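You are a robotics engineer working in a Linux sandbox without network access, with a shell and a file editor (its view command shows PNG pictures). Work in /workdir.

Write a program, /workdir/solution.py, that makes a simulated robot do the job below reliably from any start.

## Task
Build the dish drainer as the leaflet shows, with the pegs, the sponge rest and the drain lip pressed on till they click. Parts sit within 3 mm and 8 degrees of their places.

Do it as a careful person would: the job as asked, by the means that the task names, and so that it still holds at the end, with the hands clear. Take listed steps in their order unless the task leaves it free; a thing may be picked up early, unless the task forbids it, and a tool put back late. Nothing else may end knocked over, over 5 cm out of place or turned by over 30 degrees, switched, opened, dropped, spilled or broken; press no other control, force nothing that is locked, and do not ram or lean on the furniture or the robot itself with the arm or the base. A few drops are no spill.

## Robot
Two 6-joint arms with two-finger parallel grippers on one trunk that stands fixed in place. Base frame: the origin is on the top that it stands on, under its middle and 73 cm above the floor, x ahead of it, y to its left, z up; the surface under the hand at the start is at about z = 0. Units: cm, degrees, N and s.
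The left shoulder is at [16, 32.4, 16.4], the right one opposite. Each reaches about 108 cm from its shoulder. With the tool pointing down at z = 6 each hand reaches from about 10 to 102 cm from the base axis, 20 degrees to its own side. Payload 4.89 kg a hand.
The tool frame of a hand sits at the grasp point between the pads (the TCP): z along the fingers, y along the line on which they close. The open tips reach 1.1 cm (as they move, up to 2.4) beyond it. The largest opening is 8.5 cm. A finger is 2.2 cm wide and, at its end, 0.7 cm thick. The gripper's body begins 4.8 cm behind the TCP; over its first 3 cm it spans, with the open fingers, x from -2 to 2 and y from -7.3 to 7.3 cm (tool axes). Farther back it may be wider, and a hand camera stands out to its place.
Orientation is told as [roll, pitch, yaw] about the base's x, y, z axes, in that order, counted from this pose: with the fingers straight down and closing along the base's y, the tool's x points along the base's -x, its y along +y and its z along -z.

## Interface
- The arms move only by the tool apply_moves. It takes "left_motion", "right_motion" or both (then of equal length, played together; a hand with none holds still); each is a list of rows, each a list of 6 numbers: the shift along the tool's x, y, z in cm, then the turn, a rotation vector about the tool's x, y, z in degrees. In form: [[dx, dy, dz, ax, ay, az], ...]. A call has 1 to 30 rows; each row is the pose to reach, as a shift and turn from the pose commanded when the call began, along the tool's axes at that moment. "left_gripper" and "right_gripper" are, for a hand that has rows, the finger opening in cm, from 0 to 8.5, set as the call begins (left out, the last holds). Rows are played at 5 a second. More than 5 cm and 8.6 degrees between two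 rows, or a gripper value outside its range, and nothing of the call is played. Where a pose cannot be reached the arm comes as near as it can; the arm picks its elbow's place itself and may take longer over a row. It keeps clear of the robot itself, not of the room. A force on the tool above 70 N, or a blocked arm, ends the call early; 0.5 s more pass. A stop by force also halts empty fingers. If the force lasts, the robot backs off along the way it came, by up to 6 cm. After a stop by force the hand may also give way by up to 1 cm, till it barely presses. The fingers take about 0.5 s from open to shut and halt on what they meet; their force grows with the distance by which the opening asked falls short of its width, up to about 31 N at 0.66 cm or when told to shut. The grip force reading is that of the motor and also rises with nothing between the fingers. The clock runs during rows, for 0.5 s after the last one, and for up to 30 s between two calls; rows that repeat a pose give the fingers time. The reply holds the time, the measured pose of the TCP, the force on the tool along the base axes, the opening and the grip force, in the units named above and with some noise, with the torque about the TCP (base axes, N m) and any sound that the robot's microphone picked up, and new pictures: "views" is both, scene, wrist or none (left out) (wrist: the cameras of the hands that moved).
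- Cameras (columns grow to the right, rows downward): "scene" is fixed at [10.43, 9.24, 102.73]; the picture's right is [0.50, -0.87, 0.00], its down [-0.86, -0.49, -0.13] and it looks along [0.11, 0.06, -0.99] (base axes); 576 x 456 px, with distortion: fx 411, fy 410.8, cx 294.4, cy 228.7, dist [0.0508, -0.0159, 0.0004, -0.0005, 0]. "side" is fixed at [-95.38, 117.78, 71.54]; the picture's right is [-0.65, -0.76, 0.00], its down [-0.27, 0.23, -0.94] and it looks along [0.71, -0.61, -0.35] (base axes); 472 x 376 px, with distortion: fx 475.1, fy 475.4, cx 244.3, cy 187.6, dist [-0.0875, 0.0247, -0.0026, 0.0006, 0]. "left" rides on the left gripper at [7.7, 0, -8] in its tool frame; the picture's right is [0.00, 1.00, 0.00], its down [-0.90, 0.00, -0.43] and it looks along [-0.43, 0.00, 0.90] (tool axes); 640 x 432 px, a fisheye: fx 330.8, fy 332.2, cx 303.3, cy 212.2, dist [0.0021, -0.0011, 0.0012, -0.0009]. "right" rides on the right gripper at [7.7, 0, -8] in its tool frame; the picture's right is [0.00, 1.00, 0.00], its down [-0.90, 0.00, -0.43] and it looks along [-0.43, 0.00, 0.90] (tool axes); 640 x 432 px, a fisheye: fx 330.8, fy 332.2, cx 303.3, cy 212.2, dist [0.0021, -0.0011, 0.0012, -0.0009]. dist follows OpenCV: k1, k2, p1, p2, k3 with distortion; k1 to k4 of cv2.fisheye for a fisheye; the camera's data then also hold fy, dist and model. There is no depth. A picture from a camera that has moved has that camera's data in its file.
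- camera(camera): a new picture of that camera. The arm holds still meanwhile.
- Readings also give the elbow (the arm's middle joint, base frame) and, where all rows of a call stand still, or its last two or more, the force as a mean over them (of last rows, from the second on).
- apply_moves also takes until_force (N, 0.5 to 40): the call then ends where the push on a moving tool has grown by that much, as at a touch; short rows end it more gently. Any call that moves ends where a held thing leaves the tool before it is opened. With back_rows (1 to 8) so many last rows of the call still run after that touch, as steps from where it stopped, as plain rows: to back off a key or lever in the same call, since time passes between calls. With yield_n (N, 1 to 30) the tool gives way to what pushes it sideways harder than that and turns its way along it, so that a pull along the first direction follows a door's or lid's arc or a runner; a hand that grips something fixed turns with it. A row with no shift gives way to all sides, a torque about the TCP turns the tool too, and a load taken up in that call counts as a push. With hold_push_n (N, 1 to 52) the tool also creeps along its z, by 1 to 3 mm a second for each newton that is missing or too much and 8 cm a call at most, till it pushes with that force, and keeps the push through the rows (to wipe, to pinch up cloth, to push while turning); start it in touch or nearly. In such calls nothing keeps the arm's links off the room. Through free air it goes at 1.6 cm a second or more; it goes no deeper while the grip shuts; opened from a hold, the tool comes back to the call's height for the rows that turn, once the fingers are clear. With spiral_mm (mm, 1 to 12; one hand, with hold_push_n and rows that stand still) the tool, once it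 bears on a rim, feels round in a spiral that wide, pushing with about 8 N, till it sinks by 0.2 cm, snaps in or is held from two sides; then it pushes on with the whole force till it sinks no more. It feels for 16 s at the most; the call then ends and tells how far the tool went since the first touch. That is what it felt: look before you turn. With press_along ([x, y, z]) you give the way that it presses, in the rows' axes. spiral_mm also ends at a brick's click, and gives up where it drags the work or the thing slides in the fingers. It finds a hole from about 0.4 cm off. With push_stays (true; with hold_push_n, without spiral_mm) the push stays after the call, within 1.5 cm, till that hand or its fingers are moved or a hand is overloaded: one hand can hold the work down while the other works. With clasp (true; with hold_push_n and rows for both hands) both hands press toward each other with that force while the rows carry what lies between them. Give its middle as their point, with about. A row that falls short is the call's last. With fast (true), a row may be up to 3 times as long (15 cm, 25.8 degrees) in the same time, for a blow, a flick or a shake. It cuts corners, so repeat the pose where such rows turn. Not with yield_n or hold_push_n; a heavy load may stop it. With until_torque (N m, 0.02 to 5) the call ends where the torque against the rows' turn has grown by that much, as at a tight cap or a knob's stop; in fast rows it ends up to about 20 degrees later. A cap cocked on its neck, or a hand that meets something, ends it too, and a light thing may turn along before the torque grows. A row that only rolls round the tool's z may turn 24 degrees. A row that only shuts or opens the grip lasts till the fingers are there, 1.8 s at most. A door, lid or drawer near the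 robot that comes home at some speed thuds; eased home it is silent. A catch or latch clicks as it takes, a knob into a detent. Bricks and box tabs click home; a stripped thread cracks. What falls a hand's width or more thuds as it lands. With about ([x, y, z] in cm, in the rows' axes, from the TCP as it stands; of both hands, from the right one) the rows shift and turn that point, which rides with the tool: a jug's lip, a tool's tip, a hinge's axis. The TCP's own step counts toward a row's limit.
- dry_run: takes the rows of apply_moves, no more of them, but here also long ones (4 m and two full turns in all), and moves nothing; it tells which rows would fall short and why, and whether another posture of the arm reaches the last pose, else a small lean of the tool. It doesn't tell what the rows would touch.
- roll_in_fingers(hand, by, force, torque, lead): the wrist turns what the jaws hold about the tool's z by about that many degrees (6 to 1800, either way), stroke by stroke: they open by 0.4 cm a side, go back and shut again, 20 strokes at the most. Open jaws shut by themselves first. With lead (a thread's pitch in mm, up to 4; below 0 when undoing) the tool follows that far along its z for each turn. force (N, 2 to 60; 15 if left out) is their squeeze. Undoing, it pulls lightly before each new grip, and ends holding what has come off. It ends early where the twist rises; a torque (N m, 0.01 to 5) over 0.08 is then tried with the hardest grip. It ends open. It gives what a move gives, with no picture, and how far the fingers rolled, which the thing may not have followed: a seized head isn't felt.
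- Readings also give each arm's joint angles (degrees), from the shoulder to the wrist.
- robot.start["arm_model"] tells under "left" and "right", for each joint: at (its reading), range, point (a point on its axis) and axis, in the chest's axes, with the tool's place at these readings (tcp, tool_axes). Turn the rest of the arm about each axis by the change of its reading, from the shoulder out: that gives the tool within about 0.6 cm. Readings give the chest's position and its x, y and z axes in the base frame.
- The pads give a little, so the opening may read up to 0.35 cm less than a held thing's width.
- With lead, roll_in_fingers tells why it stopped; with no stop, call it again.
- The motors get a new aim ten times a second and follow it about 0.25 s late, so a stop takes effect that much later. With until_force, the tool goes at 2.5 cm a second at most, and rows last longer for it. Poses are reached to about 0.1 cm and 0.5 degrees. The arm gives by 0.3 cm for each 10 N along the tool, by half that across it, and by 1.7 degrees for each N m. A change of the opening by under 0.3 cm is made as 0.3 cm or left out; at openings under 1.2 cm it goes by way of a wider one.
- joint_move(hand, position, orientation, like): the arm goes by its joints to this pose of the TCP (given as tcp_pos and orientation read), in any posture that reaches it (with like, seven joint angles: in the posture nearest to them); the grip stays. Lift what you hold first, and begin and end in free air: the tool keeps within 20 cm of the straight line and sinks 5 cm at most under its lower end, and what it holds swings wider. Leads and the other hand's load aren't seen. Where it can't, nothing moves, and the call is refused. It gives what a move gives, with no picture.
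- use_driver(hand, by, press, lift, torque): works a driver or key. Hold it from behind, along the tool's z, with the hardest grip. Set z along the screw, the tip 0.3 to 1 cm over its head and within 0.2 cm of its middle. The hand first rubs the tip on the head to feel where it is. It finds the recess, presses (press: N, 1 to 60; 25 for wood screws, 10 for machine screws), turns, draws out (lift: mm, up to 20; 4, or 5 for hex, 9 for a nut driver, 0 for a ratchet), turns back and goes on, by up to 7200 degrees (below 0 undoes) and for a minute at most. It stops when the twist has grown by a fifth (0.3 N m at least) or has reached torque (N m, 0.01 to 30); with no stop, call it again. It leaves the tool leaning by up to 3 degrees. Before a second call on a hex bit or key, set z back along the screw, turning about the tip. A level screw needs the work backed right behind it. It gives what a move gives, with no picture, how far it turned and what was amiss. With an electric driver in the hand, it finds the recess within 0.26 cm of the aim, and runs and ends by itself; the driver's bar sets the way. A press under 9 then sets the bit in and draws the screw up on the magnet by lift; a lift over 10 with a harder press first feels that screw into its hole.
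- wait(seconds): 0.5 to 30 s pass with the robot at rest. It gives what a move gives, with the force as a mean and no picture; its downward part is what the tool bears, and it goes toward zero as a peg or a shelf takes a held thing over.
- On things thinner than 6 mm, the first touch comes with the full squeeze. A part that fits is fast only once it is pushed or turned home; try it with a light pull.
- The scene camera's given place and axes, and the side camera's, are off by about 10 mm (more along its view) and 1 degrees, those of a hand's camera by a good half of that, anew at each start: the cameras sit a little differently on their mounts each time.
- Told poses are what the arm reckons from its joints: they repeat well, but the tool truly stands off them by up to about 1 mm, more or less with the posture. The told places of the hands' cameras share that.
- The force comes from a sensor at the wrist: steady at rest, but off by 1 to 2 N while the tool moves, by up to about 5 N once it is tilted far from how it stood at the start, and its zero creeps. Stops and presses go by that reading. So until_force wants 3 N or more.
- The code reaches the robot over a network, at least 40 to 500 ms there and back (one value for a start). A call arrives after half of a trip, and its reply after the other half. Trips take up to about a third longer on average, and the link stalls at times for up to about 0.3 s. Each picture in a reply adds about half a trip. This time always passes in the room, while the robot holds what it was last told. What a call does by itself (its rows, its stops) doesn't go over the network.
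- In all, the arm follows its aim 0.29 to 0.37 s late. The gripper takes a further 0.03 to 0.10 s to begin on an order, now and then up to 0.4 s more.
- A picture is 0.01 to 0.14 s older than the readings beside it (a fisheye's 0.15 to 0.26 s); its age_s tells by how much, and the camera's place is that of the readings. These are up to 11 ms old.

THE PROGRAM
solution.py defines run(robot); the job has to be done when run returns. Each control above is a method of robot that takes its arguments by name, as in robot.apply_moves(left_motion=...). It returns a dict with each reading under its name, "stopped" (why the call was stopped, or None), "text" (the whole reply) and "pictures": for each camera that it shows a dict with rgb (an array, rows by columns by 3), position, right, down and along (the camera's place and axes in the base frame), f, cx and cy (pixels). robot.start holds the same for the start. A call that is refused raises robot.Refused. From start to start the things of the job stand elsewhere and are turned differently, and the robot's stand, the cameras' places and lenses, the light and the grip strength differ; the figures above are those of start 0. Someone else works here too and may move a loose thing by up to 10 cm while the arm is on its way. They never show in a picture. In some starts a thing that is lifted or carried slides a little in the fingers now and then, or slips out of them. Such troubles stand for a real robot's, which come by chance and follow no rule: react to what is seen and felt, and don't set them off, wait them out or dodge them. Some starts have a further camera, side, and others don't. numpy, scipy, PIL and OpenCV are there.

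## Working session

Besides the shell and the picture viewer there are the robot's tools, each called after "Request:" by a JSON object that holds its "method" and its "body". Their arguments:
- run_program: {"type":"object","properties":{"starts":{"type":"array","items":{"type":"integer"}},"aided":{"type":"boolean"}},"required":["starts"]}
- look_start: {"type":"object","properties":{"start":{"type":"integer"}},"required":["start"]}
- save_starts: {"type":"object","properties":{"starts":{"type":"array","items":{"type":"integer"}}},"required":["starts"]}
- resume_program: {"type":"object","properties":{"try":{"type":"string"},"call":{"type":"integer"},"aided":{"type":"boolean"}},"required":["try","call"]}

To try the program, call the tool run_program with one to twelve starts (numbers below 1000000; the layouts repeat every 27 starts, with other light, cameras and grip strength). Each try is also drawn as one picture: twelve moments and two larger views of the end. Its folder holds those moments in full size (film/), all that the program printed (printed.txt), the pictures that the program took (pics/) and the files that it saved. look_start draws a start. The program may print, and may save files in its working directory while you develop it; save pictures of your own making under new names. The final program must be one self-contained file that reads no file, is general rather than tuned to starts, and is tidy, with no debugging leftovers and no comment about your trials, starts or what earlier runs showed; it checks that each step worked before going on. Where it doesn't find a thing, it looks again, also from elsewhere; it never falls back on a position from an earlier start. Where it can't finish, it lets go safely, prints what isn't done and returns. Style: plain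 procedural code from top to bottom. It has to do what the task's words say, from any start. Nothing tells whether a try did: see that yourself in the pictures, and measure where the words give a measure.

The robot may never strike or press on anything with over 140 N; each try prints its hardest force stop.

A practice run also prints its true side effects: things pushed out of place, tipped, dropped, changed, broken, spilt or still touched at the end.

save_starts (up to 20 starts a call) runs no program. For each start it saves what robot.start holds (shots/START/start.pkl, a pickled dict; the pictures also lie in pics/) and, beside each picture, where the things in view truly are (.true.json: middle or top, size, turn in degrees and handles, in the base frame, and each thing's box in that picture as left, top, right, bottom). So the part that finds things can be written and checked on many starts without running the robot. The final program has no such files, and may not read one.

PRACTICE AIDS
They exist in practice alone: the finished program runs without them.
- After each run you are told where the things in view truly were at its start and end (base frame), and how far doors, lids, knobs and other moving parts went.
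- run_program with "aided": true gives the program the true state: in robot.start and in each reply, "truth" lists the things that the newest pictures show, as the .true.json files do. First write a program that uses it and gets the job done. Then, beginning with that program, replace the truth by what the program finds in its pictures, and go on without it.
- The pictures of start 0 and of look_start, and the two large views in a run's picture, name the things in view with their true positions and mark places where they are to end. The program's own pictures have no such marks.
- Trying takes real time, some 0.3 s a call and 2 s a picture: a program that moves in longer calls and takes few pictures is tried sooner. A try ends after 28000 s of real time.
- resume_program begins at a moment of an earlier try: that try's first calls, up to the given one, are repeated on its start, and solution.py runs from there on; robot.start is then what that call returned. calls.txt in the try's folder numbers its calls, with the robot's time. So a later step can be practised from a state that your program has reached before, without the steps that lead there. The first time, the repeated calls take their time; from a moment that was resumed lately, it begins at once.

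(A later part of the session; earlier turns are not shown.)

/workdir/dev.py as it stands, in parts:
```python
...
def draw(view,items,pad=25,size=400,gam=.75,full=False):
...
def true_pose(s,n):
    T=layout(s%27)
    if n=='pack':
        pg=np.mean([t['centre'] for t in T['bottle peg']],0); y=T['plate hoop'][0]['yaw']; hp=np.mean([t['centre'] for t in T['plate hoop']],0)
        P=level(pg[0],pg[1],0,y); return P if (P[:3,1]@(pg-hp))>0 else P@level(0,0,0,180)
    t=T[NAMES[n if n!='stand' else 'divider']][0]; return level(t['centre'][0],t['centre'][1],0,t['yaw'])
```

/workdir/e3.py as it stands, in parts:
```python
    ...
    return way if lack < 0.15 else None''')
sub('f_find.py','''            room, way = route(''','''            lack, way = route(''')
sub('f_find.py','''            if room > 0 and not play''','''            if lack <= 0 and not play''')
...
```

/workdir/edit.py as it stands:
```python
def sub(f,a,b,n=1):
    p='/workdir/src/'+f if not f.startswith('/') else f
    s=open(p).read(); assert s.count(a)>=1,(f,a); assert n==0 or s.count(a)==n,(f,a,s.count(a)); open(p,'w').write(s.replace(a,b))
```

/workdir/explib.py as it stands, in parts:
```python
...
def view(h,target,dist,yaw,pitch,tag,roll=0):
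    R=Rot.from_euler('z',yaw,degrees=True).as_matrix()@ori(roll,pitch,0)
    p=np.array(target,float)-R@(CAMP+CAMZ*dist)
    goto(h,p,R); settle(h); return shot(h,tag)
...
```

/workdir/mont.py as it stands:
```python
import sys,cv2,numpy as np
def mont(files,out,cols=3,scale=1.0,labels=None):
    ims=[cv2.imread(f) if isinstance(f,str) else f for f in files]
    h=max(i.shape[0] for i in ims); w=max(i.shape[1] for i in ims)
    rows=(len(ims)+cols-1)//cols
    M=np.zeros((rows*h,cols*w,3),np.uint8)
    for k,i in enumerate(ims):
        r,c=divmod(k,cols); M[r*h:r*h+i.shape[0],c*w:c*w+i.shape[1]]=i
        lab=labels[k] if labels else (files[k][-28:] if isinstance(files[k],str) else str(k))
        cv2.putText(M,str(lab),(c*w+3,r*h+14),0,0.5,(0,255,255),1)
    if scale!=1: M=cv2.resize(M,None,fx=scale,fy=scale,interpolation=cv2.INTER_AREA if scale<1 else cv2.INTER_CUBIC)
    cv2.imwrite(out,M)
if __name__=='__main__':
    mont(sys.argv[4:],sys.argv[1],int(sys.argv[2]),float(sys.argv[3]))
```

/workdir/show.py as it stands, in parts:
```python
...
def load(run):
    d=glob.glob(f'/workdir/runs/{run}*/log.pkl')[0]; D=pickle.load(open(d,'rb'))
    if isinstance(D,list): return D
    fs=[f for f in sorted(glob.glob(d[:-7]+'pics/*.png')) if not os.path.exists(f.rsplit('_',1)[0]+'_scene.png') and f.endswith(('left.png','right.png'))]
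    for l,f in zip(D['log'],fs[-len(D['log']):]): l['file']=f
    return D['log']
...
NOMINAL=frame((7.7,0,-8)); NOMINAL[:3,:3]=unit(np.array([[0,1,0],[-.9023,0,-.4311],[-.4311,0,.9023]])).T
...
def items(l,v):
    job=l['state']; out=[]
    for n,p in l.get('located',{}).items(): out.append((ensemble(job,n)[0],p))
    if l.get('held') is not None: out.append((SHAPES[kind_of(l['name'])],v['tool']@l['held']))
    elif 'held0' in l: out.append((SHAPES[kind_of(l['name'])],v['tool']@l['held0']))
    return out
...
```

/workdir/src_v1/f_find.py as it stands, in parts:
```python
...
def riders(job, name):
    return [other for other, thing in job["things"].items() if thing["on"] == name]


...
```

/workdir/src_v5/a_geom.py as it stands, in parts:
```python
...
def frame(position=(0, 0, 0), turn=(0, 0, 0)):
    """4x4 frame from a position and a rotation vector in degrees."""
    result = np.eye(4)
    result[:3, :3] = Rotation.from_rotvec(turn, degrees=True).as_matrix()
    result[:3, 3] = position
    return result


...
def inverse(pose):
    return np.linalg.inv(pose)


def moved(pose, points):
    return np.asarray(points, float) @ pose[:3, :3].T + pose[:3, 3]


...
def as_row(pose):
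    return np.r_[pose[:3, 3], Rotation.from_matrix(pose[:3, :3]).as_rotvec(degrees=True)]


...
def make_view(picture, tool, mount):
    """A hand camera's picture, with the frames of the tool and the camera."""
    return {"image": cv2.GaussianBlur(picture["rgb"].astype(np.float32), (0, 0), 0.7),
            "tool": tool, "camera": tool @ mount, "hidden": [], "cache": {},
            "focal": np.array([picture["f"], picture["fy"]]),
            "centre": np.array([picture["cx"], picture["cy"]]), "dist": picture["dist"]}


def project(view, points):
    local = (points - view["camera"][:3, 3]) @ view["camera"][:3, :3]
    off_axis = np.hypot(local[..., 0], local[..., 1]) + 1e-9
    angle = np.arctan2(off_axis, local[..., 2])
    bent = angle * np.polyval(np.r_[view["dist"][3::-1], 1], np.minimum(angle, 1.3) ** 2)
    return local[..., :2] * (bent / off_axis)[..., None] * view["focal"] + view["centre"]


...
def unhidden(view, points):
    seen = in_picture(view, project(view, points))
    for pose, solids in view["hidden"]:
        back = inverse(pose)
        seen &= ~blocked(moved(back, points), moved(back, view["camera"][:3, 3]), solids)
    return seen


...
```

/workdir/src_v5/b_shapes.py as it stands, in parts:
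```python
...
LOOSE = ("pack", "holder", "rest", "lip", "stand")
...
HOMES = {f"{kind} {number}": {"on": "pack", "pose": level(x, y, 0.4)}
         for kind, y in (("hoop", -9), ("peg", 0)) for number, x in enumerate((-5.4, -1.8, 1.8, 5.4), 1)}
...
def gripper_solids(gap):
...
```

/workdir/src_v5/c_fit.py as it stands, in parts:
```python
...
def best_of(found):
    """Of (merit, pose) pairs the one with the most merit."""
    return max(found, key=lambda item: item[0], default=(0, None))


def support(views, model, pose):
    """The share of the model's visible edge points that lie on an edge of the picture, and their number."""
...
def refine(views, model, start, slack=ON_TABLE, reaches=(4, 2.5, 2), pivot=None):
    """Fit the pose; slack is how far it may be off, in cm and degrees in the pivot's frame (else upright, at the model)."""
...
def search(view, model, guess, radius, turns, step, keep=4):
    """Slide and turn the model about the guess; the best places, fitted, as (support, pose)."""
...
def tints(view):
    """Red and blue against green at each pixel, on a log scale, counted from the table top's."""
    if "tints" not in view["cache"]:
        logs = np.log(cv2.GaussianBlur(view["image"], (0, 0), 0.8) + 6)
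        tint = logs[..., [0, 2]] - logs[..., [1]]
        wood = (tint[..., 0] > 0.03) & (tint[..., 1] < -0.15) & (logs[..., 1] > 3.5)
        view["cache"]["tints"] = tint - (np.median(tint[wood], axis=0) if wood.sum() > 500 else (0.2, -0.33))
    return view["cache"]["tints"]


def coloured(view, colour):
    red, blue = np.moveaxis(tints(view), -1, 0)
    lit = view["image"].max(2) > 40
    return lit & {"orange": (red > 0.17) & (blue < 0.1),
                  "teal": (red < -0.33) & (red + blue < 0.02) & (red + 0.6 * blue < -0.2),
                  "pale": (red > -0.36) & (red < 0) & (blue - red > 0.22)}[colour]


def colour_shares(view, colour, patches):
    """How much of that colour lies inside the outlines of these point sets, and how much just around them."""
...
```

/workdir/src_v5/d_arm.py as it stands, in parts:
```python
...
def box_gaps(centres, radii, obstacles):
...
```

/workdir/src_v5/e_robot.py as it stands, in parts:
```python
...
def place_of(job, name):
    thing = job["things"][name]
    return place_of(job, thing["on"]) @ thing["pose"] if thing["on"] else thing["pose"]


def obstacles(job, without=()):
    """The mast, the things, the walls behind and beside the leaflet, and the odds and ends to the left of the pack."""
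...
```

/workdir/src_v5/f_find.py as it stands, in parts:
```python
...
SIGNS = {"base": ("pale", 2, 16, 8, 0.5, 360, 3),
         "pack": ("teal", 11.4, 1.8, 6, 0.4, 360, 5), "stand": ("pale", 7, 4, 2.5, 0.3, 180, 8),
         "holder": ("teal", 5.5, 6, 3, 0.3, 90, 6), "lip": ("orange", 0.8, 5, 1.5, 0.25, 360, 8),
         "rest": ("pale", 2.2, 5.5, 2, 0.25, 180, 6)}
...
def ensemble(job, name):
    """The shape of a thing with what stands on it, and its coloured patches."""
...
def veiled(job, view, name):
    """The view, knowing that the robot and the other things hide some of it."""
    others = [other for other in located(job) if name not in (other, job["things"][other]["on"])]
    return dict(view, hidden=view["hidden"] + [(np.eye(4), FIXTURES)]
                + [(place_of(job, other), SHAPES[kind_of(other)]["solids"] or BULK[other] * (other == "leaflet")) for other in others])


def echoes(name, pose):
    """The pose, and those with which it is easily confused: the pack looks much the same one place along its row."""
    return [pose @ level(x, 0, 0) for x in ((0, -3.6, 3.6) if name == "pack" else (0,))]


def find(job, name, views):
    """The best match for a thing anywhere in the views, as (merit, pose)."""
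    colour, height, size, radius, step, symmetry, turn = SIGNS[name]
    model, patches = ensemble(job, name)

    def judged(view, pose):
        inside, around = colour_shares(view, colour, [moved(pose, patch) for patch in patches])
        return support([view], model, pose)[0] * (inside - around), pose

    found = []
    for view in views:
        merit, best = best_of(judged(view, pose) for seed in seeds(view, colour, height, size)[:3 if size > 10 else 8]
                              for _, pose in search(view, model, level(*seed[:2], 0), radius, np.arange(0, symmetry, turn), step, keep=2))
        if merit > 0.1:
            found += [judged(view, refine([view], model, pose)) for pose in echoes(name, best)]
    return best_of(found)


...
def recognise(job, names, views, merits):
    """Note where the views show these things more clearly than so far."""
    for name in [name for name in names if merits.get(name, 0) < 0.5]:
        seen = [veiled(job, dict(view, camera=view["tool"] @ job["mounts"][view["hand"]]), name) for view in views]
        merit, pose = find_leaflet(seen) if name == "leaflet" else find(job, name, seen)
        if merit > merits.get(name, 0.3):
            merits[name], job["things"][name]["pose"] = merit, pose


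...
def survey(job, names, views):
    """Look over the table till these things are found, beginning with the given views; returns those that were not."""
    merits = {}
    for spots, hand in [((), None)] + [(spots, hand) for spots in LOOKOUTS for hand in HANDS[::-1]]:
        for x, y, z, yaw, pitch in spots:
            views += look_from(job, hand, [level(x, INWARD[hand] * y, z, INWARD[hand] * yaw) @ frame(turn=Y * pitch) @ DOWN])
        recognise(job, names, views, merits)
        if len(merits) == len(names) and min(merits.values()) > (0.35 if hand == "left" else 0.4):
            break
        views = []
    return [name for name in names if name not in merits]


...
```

```bash
cd /workdir && cat > cl.py <<'E'
from show import *
import json
def cview(f):
    d=json.load(open(f[:-3]+'json')); C=np.eye(4); C[:3]=np.array([d[k] for k in('right','down','along','position')],float).T; C=frame(C[:3,3],as_row(C)[3:])
    v=make_view(dict(d,rgb=cv2.imread(f)[...,::-1]),C@inverse(NOMINAL),NOMINAL); v['hand']=f.split('_')[-1][:-4]; v['hidden']=[(v['tool'],gripper_solids(8.5))]; v['call']=int(f.split('/')[-1][:3]); return v
def cviews(run,a,b): return [cview(f) for f in sorted(glob.glob(f'/workdir/runs/{run}/pics/*.png')) if f.endswith(('left.png','right.png')) and a<=int(f.split('/')[-1][:3])<=b]
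def cjob(s,names):
    job={'things':{n:{'on':None,'pose':true_pose(s,n) if n in names else None} for n in ('base','leaflet')+LOOSE}}; job['things'].update({n:dict(h) for n,h in HOMES.items()}); return job
E
cat > t28.py <<'E'
from cl import *
job=cjob(23,('base','leaflet','pack','holder','rest','lip')); T=true_pose(23,'stand'); model,patches=ensemble(job,'stand'); ims=[];tags=[]
for v in cviews('024_start23',1,95):
    v=veiled(job,v,'stand'); m,p=find(job,'stand',[v])
    s=''
    if unhidden(v,T[None,:3,3]+3*Z).all():
        f,q=search(v,model,T,1.5,np.arange(-8,9,2),.2)[0]; s='true sup %.2f col %.2f %.2f'%(f,*colour_shares(v,'pale',[moved(q,pp) for pp in patches])); ims.append(draw(v,[(model,q)],size=200)); tags.append(str(v['call']))
    print(v['call'],'%.2f'%m,None if p is None else p[:2,3].round(),s)
    if m>.3 and np.linalg.norm(p[:2,3]-T[:2,3])>3: ims.append(draw(v,[(model,p)],size=200)); tags.append('F'+str(v['call']))
mont(ims,'v/a.png',6,1,tags)
E
python t28.py
```

```text
2 0.17 [27. 65.] true sup 0.61 col 0.18 0.00
5 0.12 [  8. -35.] true sup 0.67 col 0.14 0.00
7 0.00 None true sup 0.67 col 0.00 0.00
10 0.12 [50. 15.] true sup 0.70 col 0.59 0.01
13 0.31 [33. 55.] true sup 0.64 col 0.62 0.00
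15 0.15 [50. 14.] 
20 0.00 None 
24 0.47 [ 38. -31.] true sup 0.75 col 0.65 0.02
26 0.00 None 
29 0.00 None 
32 0.14 [  9. -33.] true sup 0.67 col 0.30 0.03
40 0.69 [ 38. -30.] true sup 0.77 col 0.94 0.04
43 0.00 None 
45 0.14 [33. 14.] 
48 0.13 [ 10. -19.] 
50 0.15 [ 4. 34.] true sup 0.72 col 0.35 0.04
55 0.18 [  6. -35.] true sup 0.58 col 0.45 0.02
57 0.11 [51. -1.] true sup 0.74 col 0.00 0.00
60 0.13 [ 4. -2.] true sup 0.77 col 0.23 0.00
64 0.11 [12. 43.] true sup 0.67 col 0.52 0.00
66 0.16 [36. 60.] true sup 0.67 col 0.00 0.00
69 0.15 [33. 58.] true sup 0.65 col 0.00 0.00
73 0.11 [ 47. -10.] true sup 0.69 col 0.43 0.00
75 0.00 None 
78 0.00 None true sup 0.71 col 0.46 0.00
80 0.15 [ 13. -27.] true sup 0.58 col 0.19 0.00
82 0.16 [26. 63.] 
86 0.11 [54. 22.] 
88 0.00 None true sup 0.73 col 0.30 0.00
91 0.16 [34. 55.] true sup 0.59 col 0.09 0.00
93 0.15 [32. 58.] 
95 0.15 [ 4. -1.] true sup 0.63 col 0.54 0.00
```

View /workdir/v/a.png

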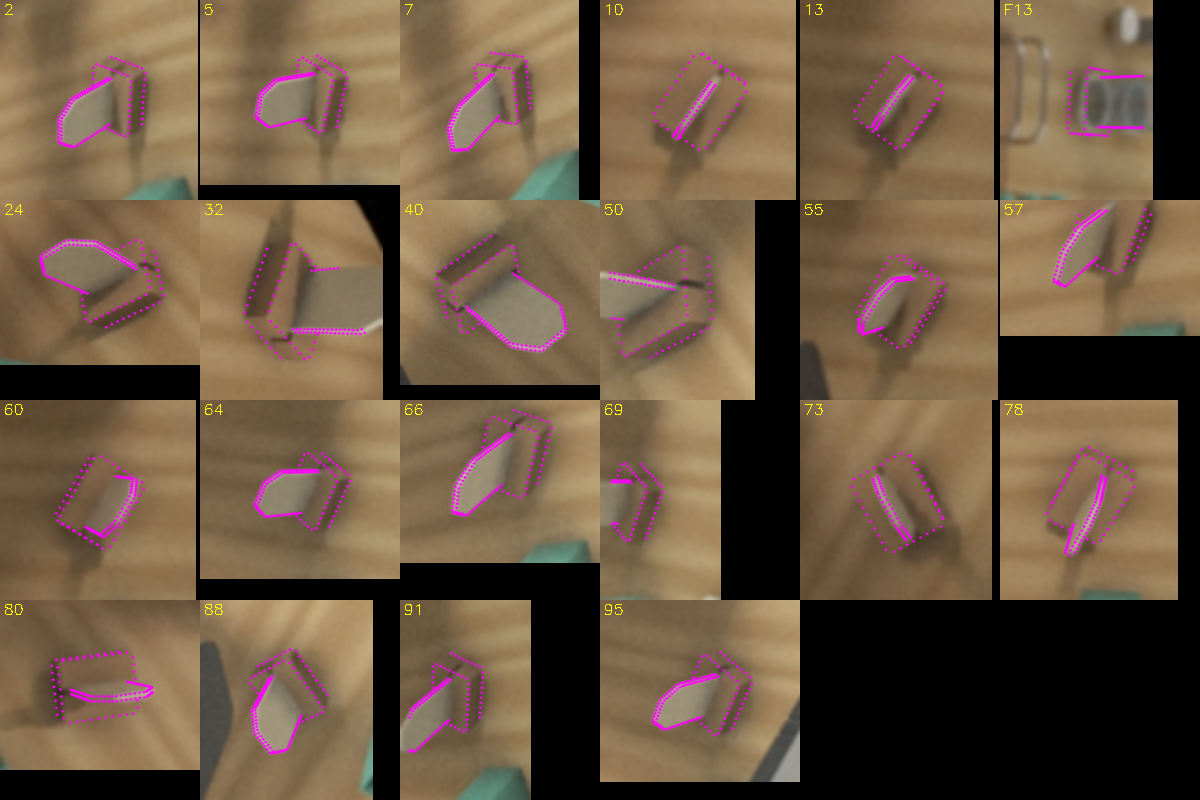

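```bash
cd /workdir && ls runs | tr '\n' ' '; cat > t29.py <<'E'
from cl import *
import re
out=[]; seen=set()
for d in sorted(glob.glob('runs/0*_start*'))[::-1]:
    s=int(d.split('start')[1])
    if s in seen: continue
    try: V=cviews(d[5:],1,70)
    except Exception as e: continue
    if len(V)<12: continue
    seen.add(s); job=cjob(s,('base','leaflet')+LOOSE)
    for v in V:
        for n in LOOSE+('base',):
            w=veiled(job,v,n); T=true_pose(s,n); model,patches=ensemble(job,n)
            if not unhidden(w,np.concatenate([moved(T,p) for p in patches])).mean()>.8: continue
            r=search(w,model,T,1.5,np.arange(-4,5,2),.25,keep=1)
            if not r or r[0][0]<.5: continue
            q=r[0][1]; m=np.zeros((432,640),np.uint8)
            for p in patches: cv2.fillConvexPoly(m,cv2.convexHull(project(v,moved(q,p)).round().astype(np.int32)),1)
            ins=cv2.erode(m,np.ones((2,2)))>0; ar=cv2.dilate(m,np.ones((13,13)))>cv2.dilate(m,np.ones((5,5)))
            if ins.sum()<10: continue
            t=tints(v); out.append((s,v['call'],n,r[0][0],*np.median(t[ins],0),*np.median(t[ar],0),*colour_shares(v,SIGNS[n][0],[moved(q,p) for p in patches]),ins.sum(),q))
    print(s,end=' ',flush=True)
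pickle.dump(out,open('v/tints.pkl','wb'))
E
time python t29.py; python - <<'E'
import pickle,numpy as np
np.set_printoptions(precision=2,suppress=True,linewidth=170)
O=pickle.load(open('/workdir/v/tints.pkl','rb'))
for n in ('stand','rest','base','lip','holder','pack'):
    A=np.array([o[3:11] for o in O if o[2]==n]); print(n,len(A))
    for nm,x in (('red',A[:,1]),('blue',A[:,2]),('b-r',A[:,2]-A[:,1]),('around b-r',A[:,4]-A[:,3]),('contrast',A[:,2]-A[:,1]-A[:,4]+A[:,3]),('share',A[:,5])): print('  ',nm,np.percentile(x,[0,2,10,50,90,98,100]),end='')
    print()
for s in sorted({o[0] for o in O}):
    A=np.array([o[3:11] for o in O if o[2]=='stand' and o[0]==s])
    if len(A): print(s,len(A),np.percentile(A[:,2]-A[:,1],[0,50,100]),end=' | ')
E
```

```text
003_start8 004_start8 005_start8 006_start0 006_start1 006_start10 006_start11 006_start12 006_start2 006_start3 006_start4 006_start5 006_start6 006_start7 006_start9 007_start10 008_start10 009_start10 010_start10 011_start10 011_start11 011_start6 011_start9 012_start10 012_start6 012_start9 013_start14 013_start2 013_start4 013_start9 014_start9 015_start9 016_start14 017_start0 017_start14 017_start2 018_start0 019_start1 019_start13 019_start14 019_start15 019_start16 019_start17 019_start18 019_start3 020_start15 021_start19 021_start20 021_start5 021_start6 022_start1 022_start16 022_start17 023_start16 024_start21 024_start22 024_start23 23 Traceback (most recent call last):
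  File "/workdir/t29.py", line 10, in <module>
    seen.add(s); job=cjob(s,('base','leaflet')+LOOSE)
                     ~~~~^^^^^^^^^^^^^^^^^^^^^^^^^^^^
  File "/workdir/cl.py", line 8, in cjob
    job={'things':{n:{'on':None,'pose':true_pose(s,n) if n in names else None} for n in ('base','leaflet')+LOOSE}}; job['things'].update({n:dict(h) for n,h in HOMES.items()}); return job
                                       ~~~~~~~~~^^^^^
  File "/workdir/dev.py", line 24, in true_pose
    t=T[NAMES[n if n!='stand' else 'divider']][0]; return level(t['centre'][0],t['centre'][1],0,t['yaw'])
      ~^^^^^^^^^^^^^^^^^^^^^^^^^^^^^^^^^^^^^^^
KeyError: 'drainer leaflet'

real	0m6.186s
user	0m6.012s
sys	0m0.144s
Traceback (most recent call last):
  File "<stdin>", line 3, in <module>
FileNotFoundError: [Errno 2] No such file or directory: '/workdir/v/tints.pkl'
```

```bash
cd /workdir && python - <<'E'
s=open('cl.py').read()
s=s.replace("def cjob(s,names):","def tp(s,n):\n    try: return true_pose(s,n)\n    except KeyError: return None\ndef cjob(s,names):").replace("true_pose(s,n) if n in names","tp(s,n) if n in names")
open('cl.py','w').write(s)
s=open('t29.py').read()
s=s.replace("T=true_pose(s,n); model,patches=ensemble(job,n)","T=tp(s,n); model,patches=ensemble(job,n)\n            if T is None: continue")
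open('t29.py','w').write(s)
E
time python t29.py; cat > t30.py <<'E'
import pickle,numpy as np
np.set_printoptions(precision=2,suppress=True,linewidth=170)
O=pickle.load(open('/workdir/v/tints.pkl','rb'))
for n in ('stand','rest','base','lip','holder','pack'):
    A=np.array([o[3:11] for o in O if o[2]==n]); print(n,len(A))
    for nm,x in (('red',A[:,1]),('blue',A[:,2]),('b-r',A[:,2]-A[:,1]),('around b-r',A[:,4]-A[:,3]),('contrast',A[:,2]-A[:,1]-A[:,4]+A[:,3]),('share',A[:,5])): print('  ',nm,np.percentile(x,[2,10,50,90,98]),end='')
    print()
for s in sorted({o[0] for o in O}):
    A=np.array([o[3:11] for o in O if o[2]=='stand' and o[0]==s])
    if len(A): print(s,len(A),np.percentile(A[:,2]-A[:,1],[0,50,100]),end=' | ')
E
python t30.py
```

```text
23 22 21 17 16 1 6 5 20 19 3 18 15 14 13 2 0 9 4 10 8 stand 111
   red [-0.16 -0.15 -0.11 -0.05 -0.02]   blue [-0.03  0.08  0.16  0.21  0.23]   b-r [0.02 0.11 0.27 0.35 0.39]   around b-r [-0.28 -0.15 -0.04  0.02  0.05]   contrast [0.09 0.2  0.31 0.41 0.46]   share [0.   0.06 0.78 0.93 0.96]
rest 151
   red [-0.18 -0.17 -0.15 -0.11 -0.09]   blue [0.04 0.17 0.2  0.22 0.24]   b-r [0.14 0.28 0.35 0.38 0.4 ]   around b-r [-0.25 -0.09 -0.01  0.04  0.11]   contrast [0.24 0.31 0.36 0.4  0.45]   share [0.   0.72 0.93 0.97 0.98]
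base 203
   red [-0.23 -0.22 -0.2  -0.18 -0.16]   blue [0.24 0.27 0.3  0.32 0.33]   b-r [0.42 0.45 0.5  0.54 0.56]   around b-r [-0.1  -0.02  0.04  0.09  0.11]   contrast [0.38 0.42 0.47 0.5  0.52]   share [0.96 0.98 1.   1.   1.  ]
lip 163
   red [0.22 0.25 0.3  0.35 0.39]   blue [-0.31 -0.23 -0.13 -0.03  0.02]   b-r [-0.69 -0.59 -0.43 -0.28 -0.21]   around b-r [-0.26 -0.12 -0.03  0.03  0.08]   contrast [-0.52 -0.48 -0.4  -0.28 -0.23]   share [0.64 0.75 0.85 0.94 0.97]
holder 159
   red [-0.7  -0.67 -0.59 -0.45 -0.41]   blue [0.04 0.14 0.21 0.24 0.25]   b-r [0.58 0.62 0.79 0.89 0.94]   around b-r [-0.25 -0.1  -0.02  0.06  0.1 ]   contrast [0.52 0.6  0.82 0.92 0.97]   share [0.66 0.74 0.85 0.95 0.97]
pack 118
   red [-0.62 -0.54 -0.46 -0.39 -0.3 ]   blue [-0.01  0.01  0.16  0.21  0.23]   b-r [0.35 0.42 0.62 0.75 0.82]   around b-r [-0.28 -0.2  -0.03  0.06  0.16]   contrast [0.36 0.48 0.68 0.79 0.85]   share [0.32 0.49 0.61 0.73 0.8 ]
0 6 [0.21 0.26 0.31] | 1 7 [0.06 0.24 0.27] | 2 6 [-0.02  0.14  0.29] | 3 7 [0.24 0.32 0.37] | 4 3 [0.26 0.28 0.28] | 5 4 [0.21 0.23 0.35] | 6 7 [0.13 0.25 0.28] | 9 3 [0.25 0.35 0.41] | 10 6 [0.16 0.29 0.31] | 13 4 [0.24 0.35 0.39] | 14 4 [0.2  0.25 0.26] | 15 5 [0.29 0.33 0.37] | 16 6 [0.11 0.22 0.3 ] | 17 7 [0.09 0.22 0.39] | 18 8 [0.11 0.33 0.34] | 19 2 [0.28 0.31 0.34] | 20 2 [0.31 0.32 0.33] | 21 5 [0.28 0.35 0.39] | 22 7 [0.05 0.32 0.36] | 23 12 [-0.01  0.21  0.29] | 
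real	1m27.998s
user	1m26.368s
sys	0m0.479s
```

```bash
cd /workdir && cat > t31.py <<'E'
from cl import *
import dev
O=pickle.load(open('v/tints.pkl','rb')); runs={}
for d in sorted(glob.glob('runs/0*_start*'))[::-1]:
    s=int(d.split('start')[1])
    if s not in runs and len([f for f in glob.glob(d+'/pics/0[0-6]*.png') if not f.split('/')[-1].startswith('000')])>=12: runs[s]=d[5:]
def tints2(view,sig=20):
    logs=np.log(cv2.GaussianBlur(view["image"], (0, 0), 0.8) + 6)
    tint = logs[..., [0, 2]] - logs[..., [1]]
    wood = (tint[..., 0] > 0.03) & (tint[..., 1] < -0.15) & (logs[..., 1] > 3.5)
    tint -= (np.median(tint[wood], axis=0) if wood.sum() > 500 else (0.2, -0.33))
    wood &= (tint[...,1]-tint[...,0]<0.12)&(tint[...,0]<0.14)
    w=wood.astype(np.float32)[...,None]; sm=cv2.GaussianBlur(np.dstack([tint*w,w]),(0,0),sig)
    return tint-sm[...,:2]/(sm[...,2:]+0.03)
if __name__=='__main__':
  R=[]
  for s in runs:
    job=cjob(s,('base','leaflet')+LOOSE)
    for v in cviews(runs[s],1,70):
        t=tints2(v)
        for o in O:
            if o[0]==s and o[1]==v['call']:
                n,q=o[2],o[-1]; m=np.zeros((432,640),np.uint8)
                for p in ensemble(job,n)[1]: cv2.fillConvexPoly(m,cv2.convexHull(project(v,moved(q,p)).round().astype(np.int32)),1)
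                ins=cv2.erode(m,np.ones((2,2)))>0; ar=cv2.dilate(m,np.ones((13,13)))>cv2.dilate(m,np.ones((5,5)))
                R.append((s,v['call'],n,0,*np.median(t[ins],0),*np.median(t[ar],0),(t[ins]@[-1,1]>.15).mean(),(t[ar]@[-1,1]>.15).mean(),0))
  pickle.dump(R,open('v/tints2.pkl','wb'))
E
python t31.py; sed 's/tints.pkl/tints2.pkl/' t30.py > t30b.py; python t30b.py
```

```text
stand 111
   red [-0.19 -0.18 -0.15 -0.08 -0.03]   blue [0.07 0.1  0.17 0.22 0.24]   b-r [0.09 0.19 0.31 0.4  0.43]   around b-r [-0.05 -0.01  0.01  0.03  0.04]   contrast [0.09 0.2  0.3  0.39 0.45]   share [0.2  0.83 0.99 1.   1.  ]
rest 151
   red [-0.18 -0.18 -0.16 -0.14 -0.12]   blue [0.15 0.18 0.21 0.23 0.26]   b-r [0.27 0.33 0.37 0.41 0.43]   around b-r [-0.03 -0.    0.02  0.04  0.09]   contrast [0.23 0.3  0.36 0.39 0.44]   share [0.87 0.96 0.99 1.   1.  ]
base 203
   red [-0.22 -0.21 -0.2  -0.19 -0.18]   blue [0.25 0.27 0.3  0.31 0.32]   b-r [0.43 0.46 0.5  0.52 0.53]   around b-r [0.   0.01 0.03 0.06 0.08]   contrast [0.39 0.41 0.47 0.49 0.51]   share [0.99 1.   1.   1.   1.  ]
lip 163
   red [0.2  0.22 0.27 0.3  0.31]   blue [-0.21 -0.18 -0.12 -0.03 -0.  ]   b-r [-0.51 -0.48 -0.38 -0.25 -0.2 ]   around b-r [-0.02 -0.01  0.01  0.03  0.06]   contrast [-0.53 -0.48 -0.4  -0.27 -0.22]   share [0.   0.   0.   0.03 0.1 ]
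holder 159
   red [-0.71 -0.68 -0.61 -0.45 -0.41]   blue [0.12 0.17 0.22 0.25 0.28]   b-r [0.55 0.63 0.83 0.91 0.97]   around b-r [-0.02 -0.    0.01  0.04  0.06]   contrast [0.51 0.59 0.81 0.91 0.97]   share [0.99 1.   1.   1.   1.  ]
pack 118
   red [-0.63 -0.58 -0.5  -0.39 -0.29]   blue [0.1  0.13 0.18 0.22 0.23]   b-r [0.4  0.53 0.68 0.79 0.85]   around b-r [-0.05 -0.03  0.    0.04  0.19]   contrast [0.37 0.49 0.68 0.79 0.84]   share [0.92 0.99 1.   1.   1.  ]
0 6 [0.19 0.25 0.3 ] | 1 7 [0.19 0.27 0.3 ] | 2 6 [0.04 0.24 0.33] | 3 7 [0.29 0.34 0.39] | 4 3 [0.29 0.3  0.3 ] | 5 4 [0.22 0.3  0.37] | 6 7 [0.08 0.29 0.3 ] | 9 3 [0.26 0.41 0.42] | 10 6 [0.14 0.31 0.35] | 13 4 [0.37 0.39 0.44] | 14 4 [0.24 0.25 0.26] | 15 5 [0.34 0.4  0.4 ] | 16 6 [0.17 0.31 0.38] | 17 7 [0.29 0.42 0.46] | 18 8 [0.13 0.36 0.37] | 19 2 [0.35 0.35 0.35] | 20 2 [0.37 0.38 0.38] | 21 5 [0.33 0.4  0.42] | 22 7 [0.08 0.37 0.4 ] | 23 12 [0.19 0.28 0.34] | 
```

```bash
cd /workdir && python - <<'E'
from edit import sub
sub('c_fit.py','''    """Red and blue against green at each pixel, on a log scale, counted from the table top's."""''','''    """Red and blue against green at each pixel, on a log scale, counted from those of the table top around it."""''')
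sub('c_fit.py','''        view["cache"]["tints"] = tint - (np.median(tint[wood], axis=0) if wood.sum() > 500 else (0.2, -0.33))
''','''        tint -= np.median(tint[wood], axis=0) if wood.sum() > 500 else (0.2, -0.33)
        wood &= (tint[..., 0] < 0.14) & (tint[..., 1] - tint[..., 0] < 0.12)
        nearby = cv2.GaussianBlur(np.dstack([tint * wood[..., None], wood]), (0, 0), 20)
        view["cache"]["tints"] = tint - nearby[..., :2] / (nearby[..., 2:] + 0.03)
''')
sub('c_fit.py','"orange": (red > 0.17)','"orange": (red > 0.16)')
sub('c_fit.py','(blue - red > 0.22)','(blue - red > 0.16)')
E
cat > t32.py <<'E'
from t31 import *
import multiprocessing as mp
def one(s):
    V=[v for v in cviews(runs[s],1,66) if v['camera'][2,3]>45]; job=cjob(s,('base','leaflet','pack')); out=f'{s} ({len(V)}) '
    for n in ('holder','rest','lip','stand'):
        T=tp(s,n); R=[find(job,n,[veiled(job,v,n)]) for v in V]; ok=[p is not None and T is not None and np.linalg.norm(p[:2,3]-T[:2,3])<3 for m,p in R]
        tr=sorted([m for (m,p),k in zip(R,ok) if k]+[0,0])[::-1]; fa=max([(m,tuple(p[:2,3].round().astype(int).tolist())) for (m,p),k in zip(R,ok) if not k and p is not None]+[(0,'')])
        out+=f'{n[:2]} {100*tr[0]:.0f},{100*tr[1]:.0f}/{100*fa[0]:.0f}'+(str(fa[1]) if fa[0]>.3 else '')+'  '
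        if T is not None: job['things'][n]['pose']=T
    return out
with mp.Pool(2) as P:
    for r in P.imap(one,sorted(runs)): print(r,flush=True)
E
time python t32.py
```

```text
0 (11) ho 75,71/0  re 72,59/21  li 68,68/0  st 68,62/27  
1 (11) ho 45,43/0  re 47,41/33(37, 29)  li 57,56/0  st 55,53/22  
2 (6) ho 63,62/15  re 42,36/48(35, -61)  li 69,68/0  st 71,70/13  
3 (9) ho 69,67/0  re 80,66/52(36, -54)  li 66,61/0  st 71,66/27  
4 (6) ho 55,53/0  re 51,49/42(32, -39)  li 55,47/0  st 57,56/16  
5 (6) ho 65,64/0  re 60,52/38(40, -3)  li 69,55/0  st 62,61/16  
6 (6) ho 75,72/0  re 64,54/18  li 67,58/0  st 68,63/17  
8 (0) ho 0,0/0  re 0,0/0  li 0,0/0  st 0,0/0  
9 (3) ho 51,37/0  re 53,49/44(32, -42)  li 52,52/0  st 62,50/20  
10 (3) ho 63,59/0  re 57,56/0  li 64,57/0  st 63,61/14  
13 (9) ho 70,68/0  re 54,54/41(34, 25)  li 69,65/0  st 68,0/22  
14 (6) ho 69,67/0  re 69,57/0  li 65,55/0  st 55,45/21  
15 (6) ho 78,76/0  re 82,72/16  li 73,59/13  st 75,73/34(33, 54)  
16 (11) ho 73,72/0  re 73,61/46(29, 66)  li 58,58/0  st 67,67/34(29, 61)  
17 (6) ho 75,70/0  re 83,82/22  li 72,64/0  st 72,70/13  
18 (11) ho 55,54/15  re 72,69/41(33, 70)  li 66,65/0  st 65,58/32(41, 1)  
19 (6) ho 67,61/0  re 67,66/20  li 62,45/0  st 64,0/30  
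20 (6) ho 58,54/0  re 73,67/0  li 54,53/0  st 68,64/31(26, 66)  
21 (6) ho 71,56/0  re 75,71/0  li 65,65/0  st 71,58/21  
22 (11) ho 62,62/0  re 62,61/45(35, 28)  li 72,61/0  st 59,0/40(36, -29)  
23 (11) ho 78,75/0  re 77,74/40(66, -82)  li 60,58/0  st 62,59/30  
real	4m17.436s
user	8m14.210s
sys	0m0.162s
```

```bash
cd /workdir && python - <<'E'
from edit import sub
sub('f_find.py','''    """The best match for a thing anywhere in the views, as (merit, pose)."""''','''    """The best match for a thing anywhere in the views, as (merit, pose); all views that cover a match have a say in it."""''')
sub('f_find.py','''    found = []
    for view in views:
        merit, best = best_of(''','''    def confirmed(merit, pose):
        merits = [judged(view, refine([view], model, pose, reaches=(6, 4, 2)))[0] for view in views
                  if unhidden(view, moved(pose, model["edges"][:, :3])).mean() > 0.75]
        return (merit + np.mean(merits + [merit])) / 2, pose

    found = []
    for view in views:
        merit, best = best_of(''')
sub('f_find.py','''        if merit > 0.1:
            found += [judged(view, refine([view], model, pose)) for pose in echoes(name, best)]
    return best_of(found)
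''','''        if merit > 0.1:
            found += [judged(view, refine([view], model, pose)) for pose in echoes(name, best)]
    return best_of(confirmed(*match) for match in found if match[0] > 0.25)
''')
E
cat > t32.py <<'E'
from t31 import *
import multiprocessing as mp
_b=best_of; LAST=[]
def bo(f):
    f=list(f); LAST[:]=f; return _b(f)
dev.best_of=bo
def one(s):
    V=[v for v in cviews(runs[s],1,66) if v['camera'][2,3]>45][:6]; job=cjob(s,('base','leaflet')); out=f'{s} ({len(V)}) '
    for n in ('pack','stand','holder','rest','lip'):
        T=tp(s,n); find(job,n,[veiled(job,v,n) for v in V]); R=list(LAST); ok=[p is not None and T is not None and np.linalg.norm(p[:2,3]-T[:2,3])<2.5 for m,p in R]
        tr=sorted([m for (m,p),k in zip(R,ok) if k]+[0,0])[::-1]; fa=max([(m,tuple(p[:2,3].round().astype(int).tolist())) for (m,p),k in zip(R,ok) if not k and p is not None]+[(0,'')])
        out+=f'{n[:2]} {100*tr[0]:.0f}/{100*fa[0]:.0f}'+(str(fa[1]) if fa[0]>.3 and n!='pack' else '')+'  '
        if T is not None: job['things'][n]['pose']=T
    return out
with mp.Pool(2) as P:
    for r in P.imap(one,sorted(set(runs)-{8})): print(r,flush=True)
E
time python t32.py
```

```text
0 (6) pa 39/19  st 0/22  ho 46/0  re 58/0  li 56/0  
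1 (6) pa 36/24  st 0/0  ho 43/0  re 38/21  li 53/0  
2 (6) pa 54/48  st 61/0  ho 62/0  re 33/0  li 69/0  
3 (6) pa 34/0  st 53/20  ho 68/0  re 51/29  li 55/0  
4 (6) pa 42/26  st 47/0  ho 52/0  re 50/0  li 51/0  
5 (6) pa 48/0  st 55/0  ho 59/0  re 52/38(40, -3)  li 56/0  
6 (6) pa 37/20  st 54/0  ho 64/0  re 53/0  li 61/0  
9 (3) pa 34/0  st 54/0  ho 47/0  re 52/0  li 48/0  
10 (3) pa 56/32  st 56/0  ho 61/0  re 56/0  li 62/0  
13 (6) pa 32/0  st 51/0  ho 65/0  re 49/39(20, -1)  li 62/0  
14 (6) pa 54/35  st 44/0  ho 65/0  re 63/0  li 56/0  
15 (6) pa 47/25  st 61/29  ho 69/0  re 69/0  li 71/0  
16 (6) pa 57/32  st 59/28  ho 69/0  re 64/36(29, 65)  li 55/0  
17 (6) pa 42/0  st 67/0  ho 71/0  re 77/0  li 68/0  
18 (6) pa 49/34  st 0/28  ho 53/0  re 65/0  li 62/0  
19 (6) pa 50/30  st 53/23  ho 62/0  re 62/0  li 59/0  
20 (6) pa 43/24  st 62/19  ho 49/0  re 64/0  li 54/0  
21 (6) pa 49/27  st 54/0  ho 69/0  re 69/0  li 60/0  
22 (6) pa 40/0  st 0/0  ho 61/0  re 62/45(35, 28)  li 68/0  
23 (6) pa 53/31  st 55/26  ho 72/0  re 71/35(33, 56)  li 57/0  
real	8m23.117s
user	16m2.998s
sys	0m0.621s
```

```bash
cd /workdir && cp src_v5/f_find.py src/f_find.py && python - <<'E'
from edit import sub
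sub('f_find.py','''    model, patches = ensemble(job, name)

    def judged(view, pose):
        inside, around = colour_shares(view, colour, [moved(pose, patch) for patch in patches])
        return support([view], model, pose)[0] * (inside - around), pose
''','''    (model, patches), others = ensemble(job, name), obstacles(job, [name] + riders(job, name))

    def judged(view, pose):
        inside, around = colour_shares(view, colour, [moved(pose, patch) for patch in patches])
        free = name == "pack" or box_gaps(moved(pose, [[Z]]), np.zeros(1), others)[0] > 0.5
        return support([view], model, pose)[0] * (inside - around) * (1 if free else 0.5), pose
''')
E
cat src/d_arm.py; sed -i 's/\[:6\]; job/[:9]; job/' t32.py; sed -i 's/sorted(set(runs)-{8})/[0,1,2,3,5,13,16,18,22,23]/' t32.py; time python t32.py
```

```text
# ---------------------------------------------------------------- the arms and the room

FEET = {"left": np.array([6, 42, 0.0]), "right": np.array([6, -42, 0.0])}
INWARD = {"left": -1, "right": 1}
UPPER_ARM, FOREARM = 42.5, 39.2
MAST = [box(-4, 0, 8.5, 4.5, 0, 14), box(-8, 0, 7, 3, 0, 120)]
NO_LOAD = np.zeros((0, 4))


def gripper_balls(gap):
    """Balls (x, y, z, radius) in the tool's frame that cover the gripper; the bulky ones include some room to spare."""
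    tip, half = fingertip(gap), gap / 2
    balls = [(0, 0, -11, 4.8), (0, 0, -15, 4.8), (5, 0, -10.5, 3), (7.9, 1, -9.3, 3), (7.9, -1, -9.3, 3)]
    for side in (1, -1):
        balls += [(x, side * (half + 0.38), tip - z, 0.38) for x in (-0.75, 0, 0.75) for z in (0.38, 1.1, 1.8)]
        balls += [(x, side * (half + 0.75), tip - z, 0.8) for x in (-0.5, 0.5) for z in (2.5, 3.5)]
        balls += [(0, side * (half + 1.4), tip - 5.4, 2.1), (0, side * (half / 2 + 3), -6.8, 2.6)]
    return np.array(balls)


def arm_model(hand, tools):
    """For each tool pose: balls that cover the arm, how far it is from its limits (cm), its heading and its last joint's angle."""
    side, shoulder = INWARD[hand], FEET[hand] + 16.4 * Z
    axis = tools[:, :3, 2]
    wrist = tools[:, :3, 3] - 24.2 * axis
    out = np.linalg.norm((wrist - shoulder)[:, :2], axis=1)
    heading = np.arctan2(*(wrist - shoulder).T[1::-1]) - side * np.arcsin(np.minimum(1, 13.4 / out))
    ahead = np.c_[np.cos(heading), np.sin(heading), 0 * heading]
    leftward = np.cross(Z, ahead)
    inward = side * leftward
    link = unit(np.cross(axis, leftward))
    knuckle = wrist - 10 * link - 13.4 * inward
    span = np.linalg.norm(knuckle - shoulder, axis=1)
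    swing = np.arccos(np.clip((span ** 2 + UPPER_ARM ** 2 - FOREARM ** 2) / (2 * span * UPPER_ARM), -1, 1))
    lean = np.arctan2(((knuckle - shoulder) * ahead).sum(1), (knuckle - shoulder)[:, 2]) - swing
    elbow = shoulder + UPPER_ARM * (np.sin(lean)[:, None] * ahead + np.cos(lean)[:, None] * Z)
    roll = np.arctan2((tools[:, :3, 1] * link).sum(1), (tools[:, :3, 1] * np.cross(link, axis)).sum(1))
    limbs = [(shoulder - 12 * Z + 0 * elbow, shoulder + 0 * elbow, 6, 3), (shoulder + 13.2 * inward, elbow + 13.2 * inward, 8.6, 8),
             (elbow, knuckle, 6, 9), (knuckle - inward, knuckle + 13.4 * inward, 5, 4),
             (wrist - 12 * link, wrist, 5, 4), (wrist - 2 * axis, wrist + 6 * axis, 4.5, 3)]
    return {"centres": np.stack([a + t * (b - a) for a, b, _, count in limbs for t in np.linspace(0, 1, count)], 1),
            "radii": np.concatenate([[radius] * count for _, _, radius, count in limbs]),
            "slack": np.min([span - 16.3, (80.3 - span) / 2, out - 15, (171 - np.degrees(np.abs(roll))) / 5,
                             20 * (0.92 - np.abs((axis * leftward).sum(1)))], axis=0),
            "heading": np.degrees(heading), "roll": np.degrees(roll)}


def ball_gaps(centres, radii, others, other_radii):
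    distances = np.linalg.norm(centres[:, :, None] - others[:, None], axis=-1)
    return (distances - radii[:, None] - other_radii).min((1, 2))


def box_gaps(centres, radii, obstacles):
    least = np.full(len(centres), np.inf)
    for pose, solids in obstacles:
        local = moved(inverse(pose), centres)
        for low, high in solids:
            beyond = np.maximum(low - local, local - high)
            distances = np.linalg.norm(np.maximum(beyond, 0), axis=-1) + np.minimum(beyond.max(-1), 0)
            least = np.minimum(least, (distances - radii).min(1))
    return least


def whole_arm(hand, tools, balls):
    """Centres and radii of the balls that cover the arm and then the given ones on its tool; and the arm's slack."""
    arm = arm_model(hand, tools)
    return np.concatenate([arm["centres"], carried_along(tools, balls)], 1), np.r_[arm["radii"], balls[:, 3]], arm["slack"]


def clearance(hand, tools, gap, obstacles, other_tool, load=NO_LOAD):
    """For each tool pose, how much room the arm, its gripper and its load have (cm; below zero: none)."""
    balls = np.r_[gripper_balls(gap), load]
    centres, radii, slack = whole_arm(hand, np.array(tools), balls)
    hand_part = slice(-len(balls) - 3, None)
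    return np.min([slack, box_gaps(centres[:, 3:], radii[3:], obstacles), (centres[..., 2] - radii)[:, 3:].min(1),
                   ball_gaps(centres[:, hand_part], radii[hand_part], centres[:, :11], radii[:11]),
                   ball_gaps(centres, radii, *whole_arm(other_hand(hand), other_tool[None], gripper_balls(8.5))[:2]) - 0.5], axis=0)


def other_hand(hand):
    return HANDS[hand == "left"]


def straight(start, end, step=4.4):
    """Poses from start (left out) to end, each within one row of the last."""
    turn = Rotation.from_matrix(end[:3, :3] @ start[:3, :3].T).as_rotvec(degrees=True)
    shift = end[:3, 3] - start[:3, 3]
    count = int(np.ceil(max(np.linalg.norm(shift) / step, np.linalg.norm(turn) / 7.8, 1)))
    return [turned(frame(shift * t) @ start, turn * t) for t in np.arange(1, count + 1) / count]


def turned(pose, turn):
    """The pose turned where it stands, about the base's axes."""
    return frame(pose[:3, 3], turn) @ frame(-pose[:3, 3]) @ pose


def raised(pose, height):
    return frame(Z * height) @ pose


def backed(tool, distance):
    """The tool pose drawn back as straight up as the plane of its pads allows."""
    return frame(distance * unit(Z - tool[2, 1] * tool[:3, 1])) @ tool


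def crossing(hand, start, end, bow):
    """A way between two poses that keeps the last joint in its range; bow 0 is straight, 1 an arc round the arm's foot."""
    a, b = start[:3, 3] - FEET[hand], end[:3, 3] - FEET[hand]
    bearings = [np.arctan2(p[1], p[0]) for p in (a, b)]
    rolls = arm_model(hand, np.array([start, end]))["roll"]
    wanted = np.degrees(bearings[1] - bearings[0]) - (rolls[1] - rolls[0])
    across = [np.degrees(np.arctan2(pose[1, 1], pose[0, 1])) for pose in (start, end)]
    spin = wanted + wrapped(across[1] - across[0] - wanted)
    rest = Rotation.from_matrix(turned(end, -Z * spin)[:3, :3] @ start[:3, :3].T).as_rotvec(degrees=True)
    t = np.linspace(0, 1, 60)
    bearing, out = np.interp(t, (0, 1), bearings), np.interp(t, (0, 1), [np.hypot(*p[:2]) for p in (a, b)])
    points = a + np.outer(t, b - a)
    points[:, :2] += bow * (np.c_[out * np.cos(bearing), out * np.sin(bearing)] - points[:, :2])
    pace = np.linalg.norm(np.diff(points, axis=0), axis=1).max() * 59
    count = int(np.ceil(max(pace / 4.4, (abs(spin) + np.linalg.norm(rest)) / 7.8, 1)))
    way = []
    for share in np.arange(1, count + 1) / count:
        pose = turned(turned(start, rest * share), Z * spin * share)
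        pose[:3, 3] = FEET[hand] + [np.interp(share, t, column) for column in points.T]
        way.append(pose)
    return way


def route(hand, start, end, gap, obstacles, other_tool, load=NO_LOAD):
    """The lowest way up, across and down that passes things at a good distance, else the best; with the room that it lacks."""
    def room(poses):
        return clearance(hand, poses, gap, obstacles, other_tool, load).min()

    needed, enough, balls = min(0, room([start])), min(1.5, room([start, end]) - 0.05), np.r_[gripper_balls(gap), load]
    low, high = sorted((start[2, 3], end[2, 3]))
    heights = [(height, height) for height in high + np.array([0, 2, 4, 6, 8, 11, 14, 20, 28])]
    heights[1:1] = [(max(start[2, 3], height), max(end[2, 3], height)) for height in np.arange(low + 8, high, 12)]
    heights += [(height, height) for height in np.r_[np.arange(low + 8, high, 8), low + 5, low + 2] if height < high]
    found = []
    for leaving, arriving in heights:
        first, last = raised(start, leaving - start[2, 3]), raised(end, arriving - end[2, 3])
        for bow in (0, 1, 0.5, 1.6):
            across = np.array([first] + crossing(hand, first, last, bow))
            way = straight(start, first) + list(across) + [last] + straight(last, end) + [end]
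            smooth = np.abs(np.diff(arm_model(hand, np.array([start] + way))["roll"])).max() < 90
            least = room(way) if smooth else -99
            passing = box_gaps(carried_along(np.r_[across, (across[1:] + across[:-1]) / 2], balls), balls[:, 3], obstacles)
            fault = 100 * max(enough - least, 0) + (np.maximum(2.5 - passing, 0) ** 2).sum()
            if fault == 0:
                return needed - least, way
            found.append((-fault - 0.02 * leaving, (needed - least, way)))
    return best_of(found)[1]
0 (9) pa 48/27  st 68/27  ho 75/0  re 72/0  li 68/0  
1 (9) pa 50/31  st 55/17  ho 45/0  re 41/16  li 56/0  
2 (6) pa 56/58  st 71/0  ho 63/15  re 42/12  li 69/0  
3 (9) pa 49/27  st 71/28  ho 69/0  re 80/44(37, -56)  li 66/0  
5 (6) pa 52/24  st 62/14  ho 65/0  re 60/19  li 69/0  
13 (9) pa 39/23  st 68/20  ho 70/0  re 54/54(20, -1)  li 69/0  
16 (9) pa 60/48  st 60/19  ho 73/0  re 73/20  li 58/23  
18 (9) pa 62/39  st 0/32(41, 1)  ho 55/15  re 72/11  li 66/0  
22 (9) pa 52/28  st 0/40(36, -29)  ho 62/0  re 62/23  li 72/0  
23 (9) pa 56/34  st 62/17  ho 78/0  re 77/20  li 60/0  
real	6m7.381s
user	11m2.329s
sys	0m1.039s
```

```bash
cd /workdir && python - <<'E'
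from edit import sub
sub('f_find.py','''obstacles(job, [name] + riders(job, name))''','''obstacles(job, [name, *riders(job, name), *LOOSE[1:], "divider"])''')
sub('f_find.py','''        if merit > merits.get(name, 0.3):
''','''        if merit > merits.get(name, 0.3) and all(merit > merits[other] or np.linalg.norm((place_of(job, other) - pose)[:3, 3]) > 4
                                                 for other in merits):
''')
sub('f_find.py','(0.35 if hand == "left" else 0.4)','(0.38 if hand == "left" else 0.45)')
E
cat > t33.py <<'E'
from t31 import *
ims=[];tags=[]
for s,n in((13,'rest'),(3,'rest'),(2,'pack')):
    V=[v for v in cviews(runs[s],1,66) if v['camera'][2,3]>45][:9]; job=cjob(s,set(('base','leaflet')+LOOSE)-{n}); T=tp(s,n); print(s,T[:2,3],{k:tp(s,k)[:2,3].round() for k in ('base','stand')})
    for v in V:
        m,p=find(job,n,[veiled(job,v,n)])
        if m>.4 and np.linalg.norm(p[:2,3]-T[:2,3])>2.5: ims.append(draw(v,[(ensemble(job,n)[0],p)],size=280,pad=40)); tags.append('%d %d %.2f'%(s,v['call'],m))
mont(ims,'v/a.png',4,1,tags)
E
python t33.py
```

```text
13 [18.2 -3.6] {'base': array([22., 18.]), 'stand': array([ 35., -20.])}
3 [ 49.3 -44.5] {'base': array([ 32., -18.]), 'stand': array([ 35., -47.])}
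2 [31.175  4.9  ] {'base': array([ 30., -29.]), 'stand': array([ 34., -57.])}
```

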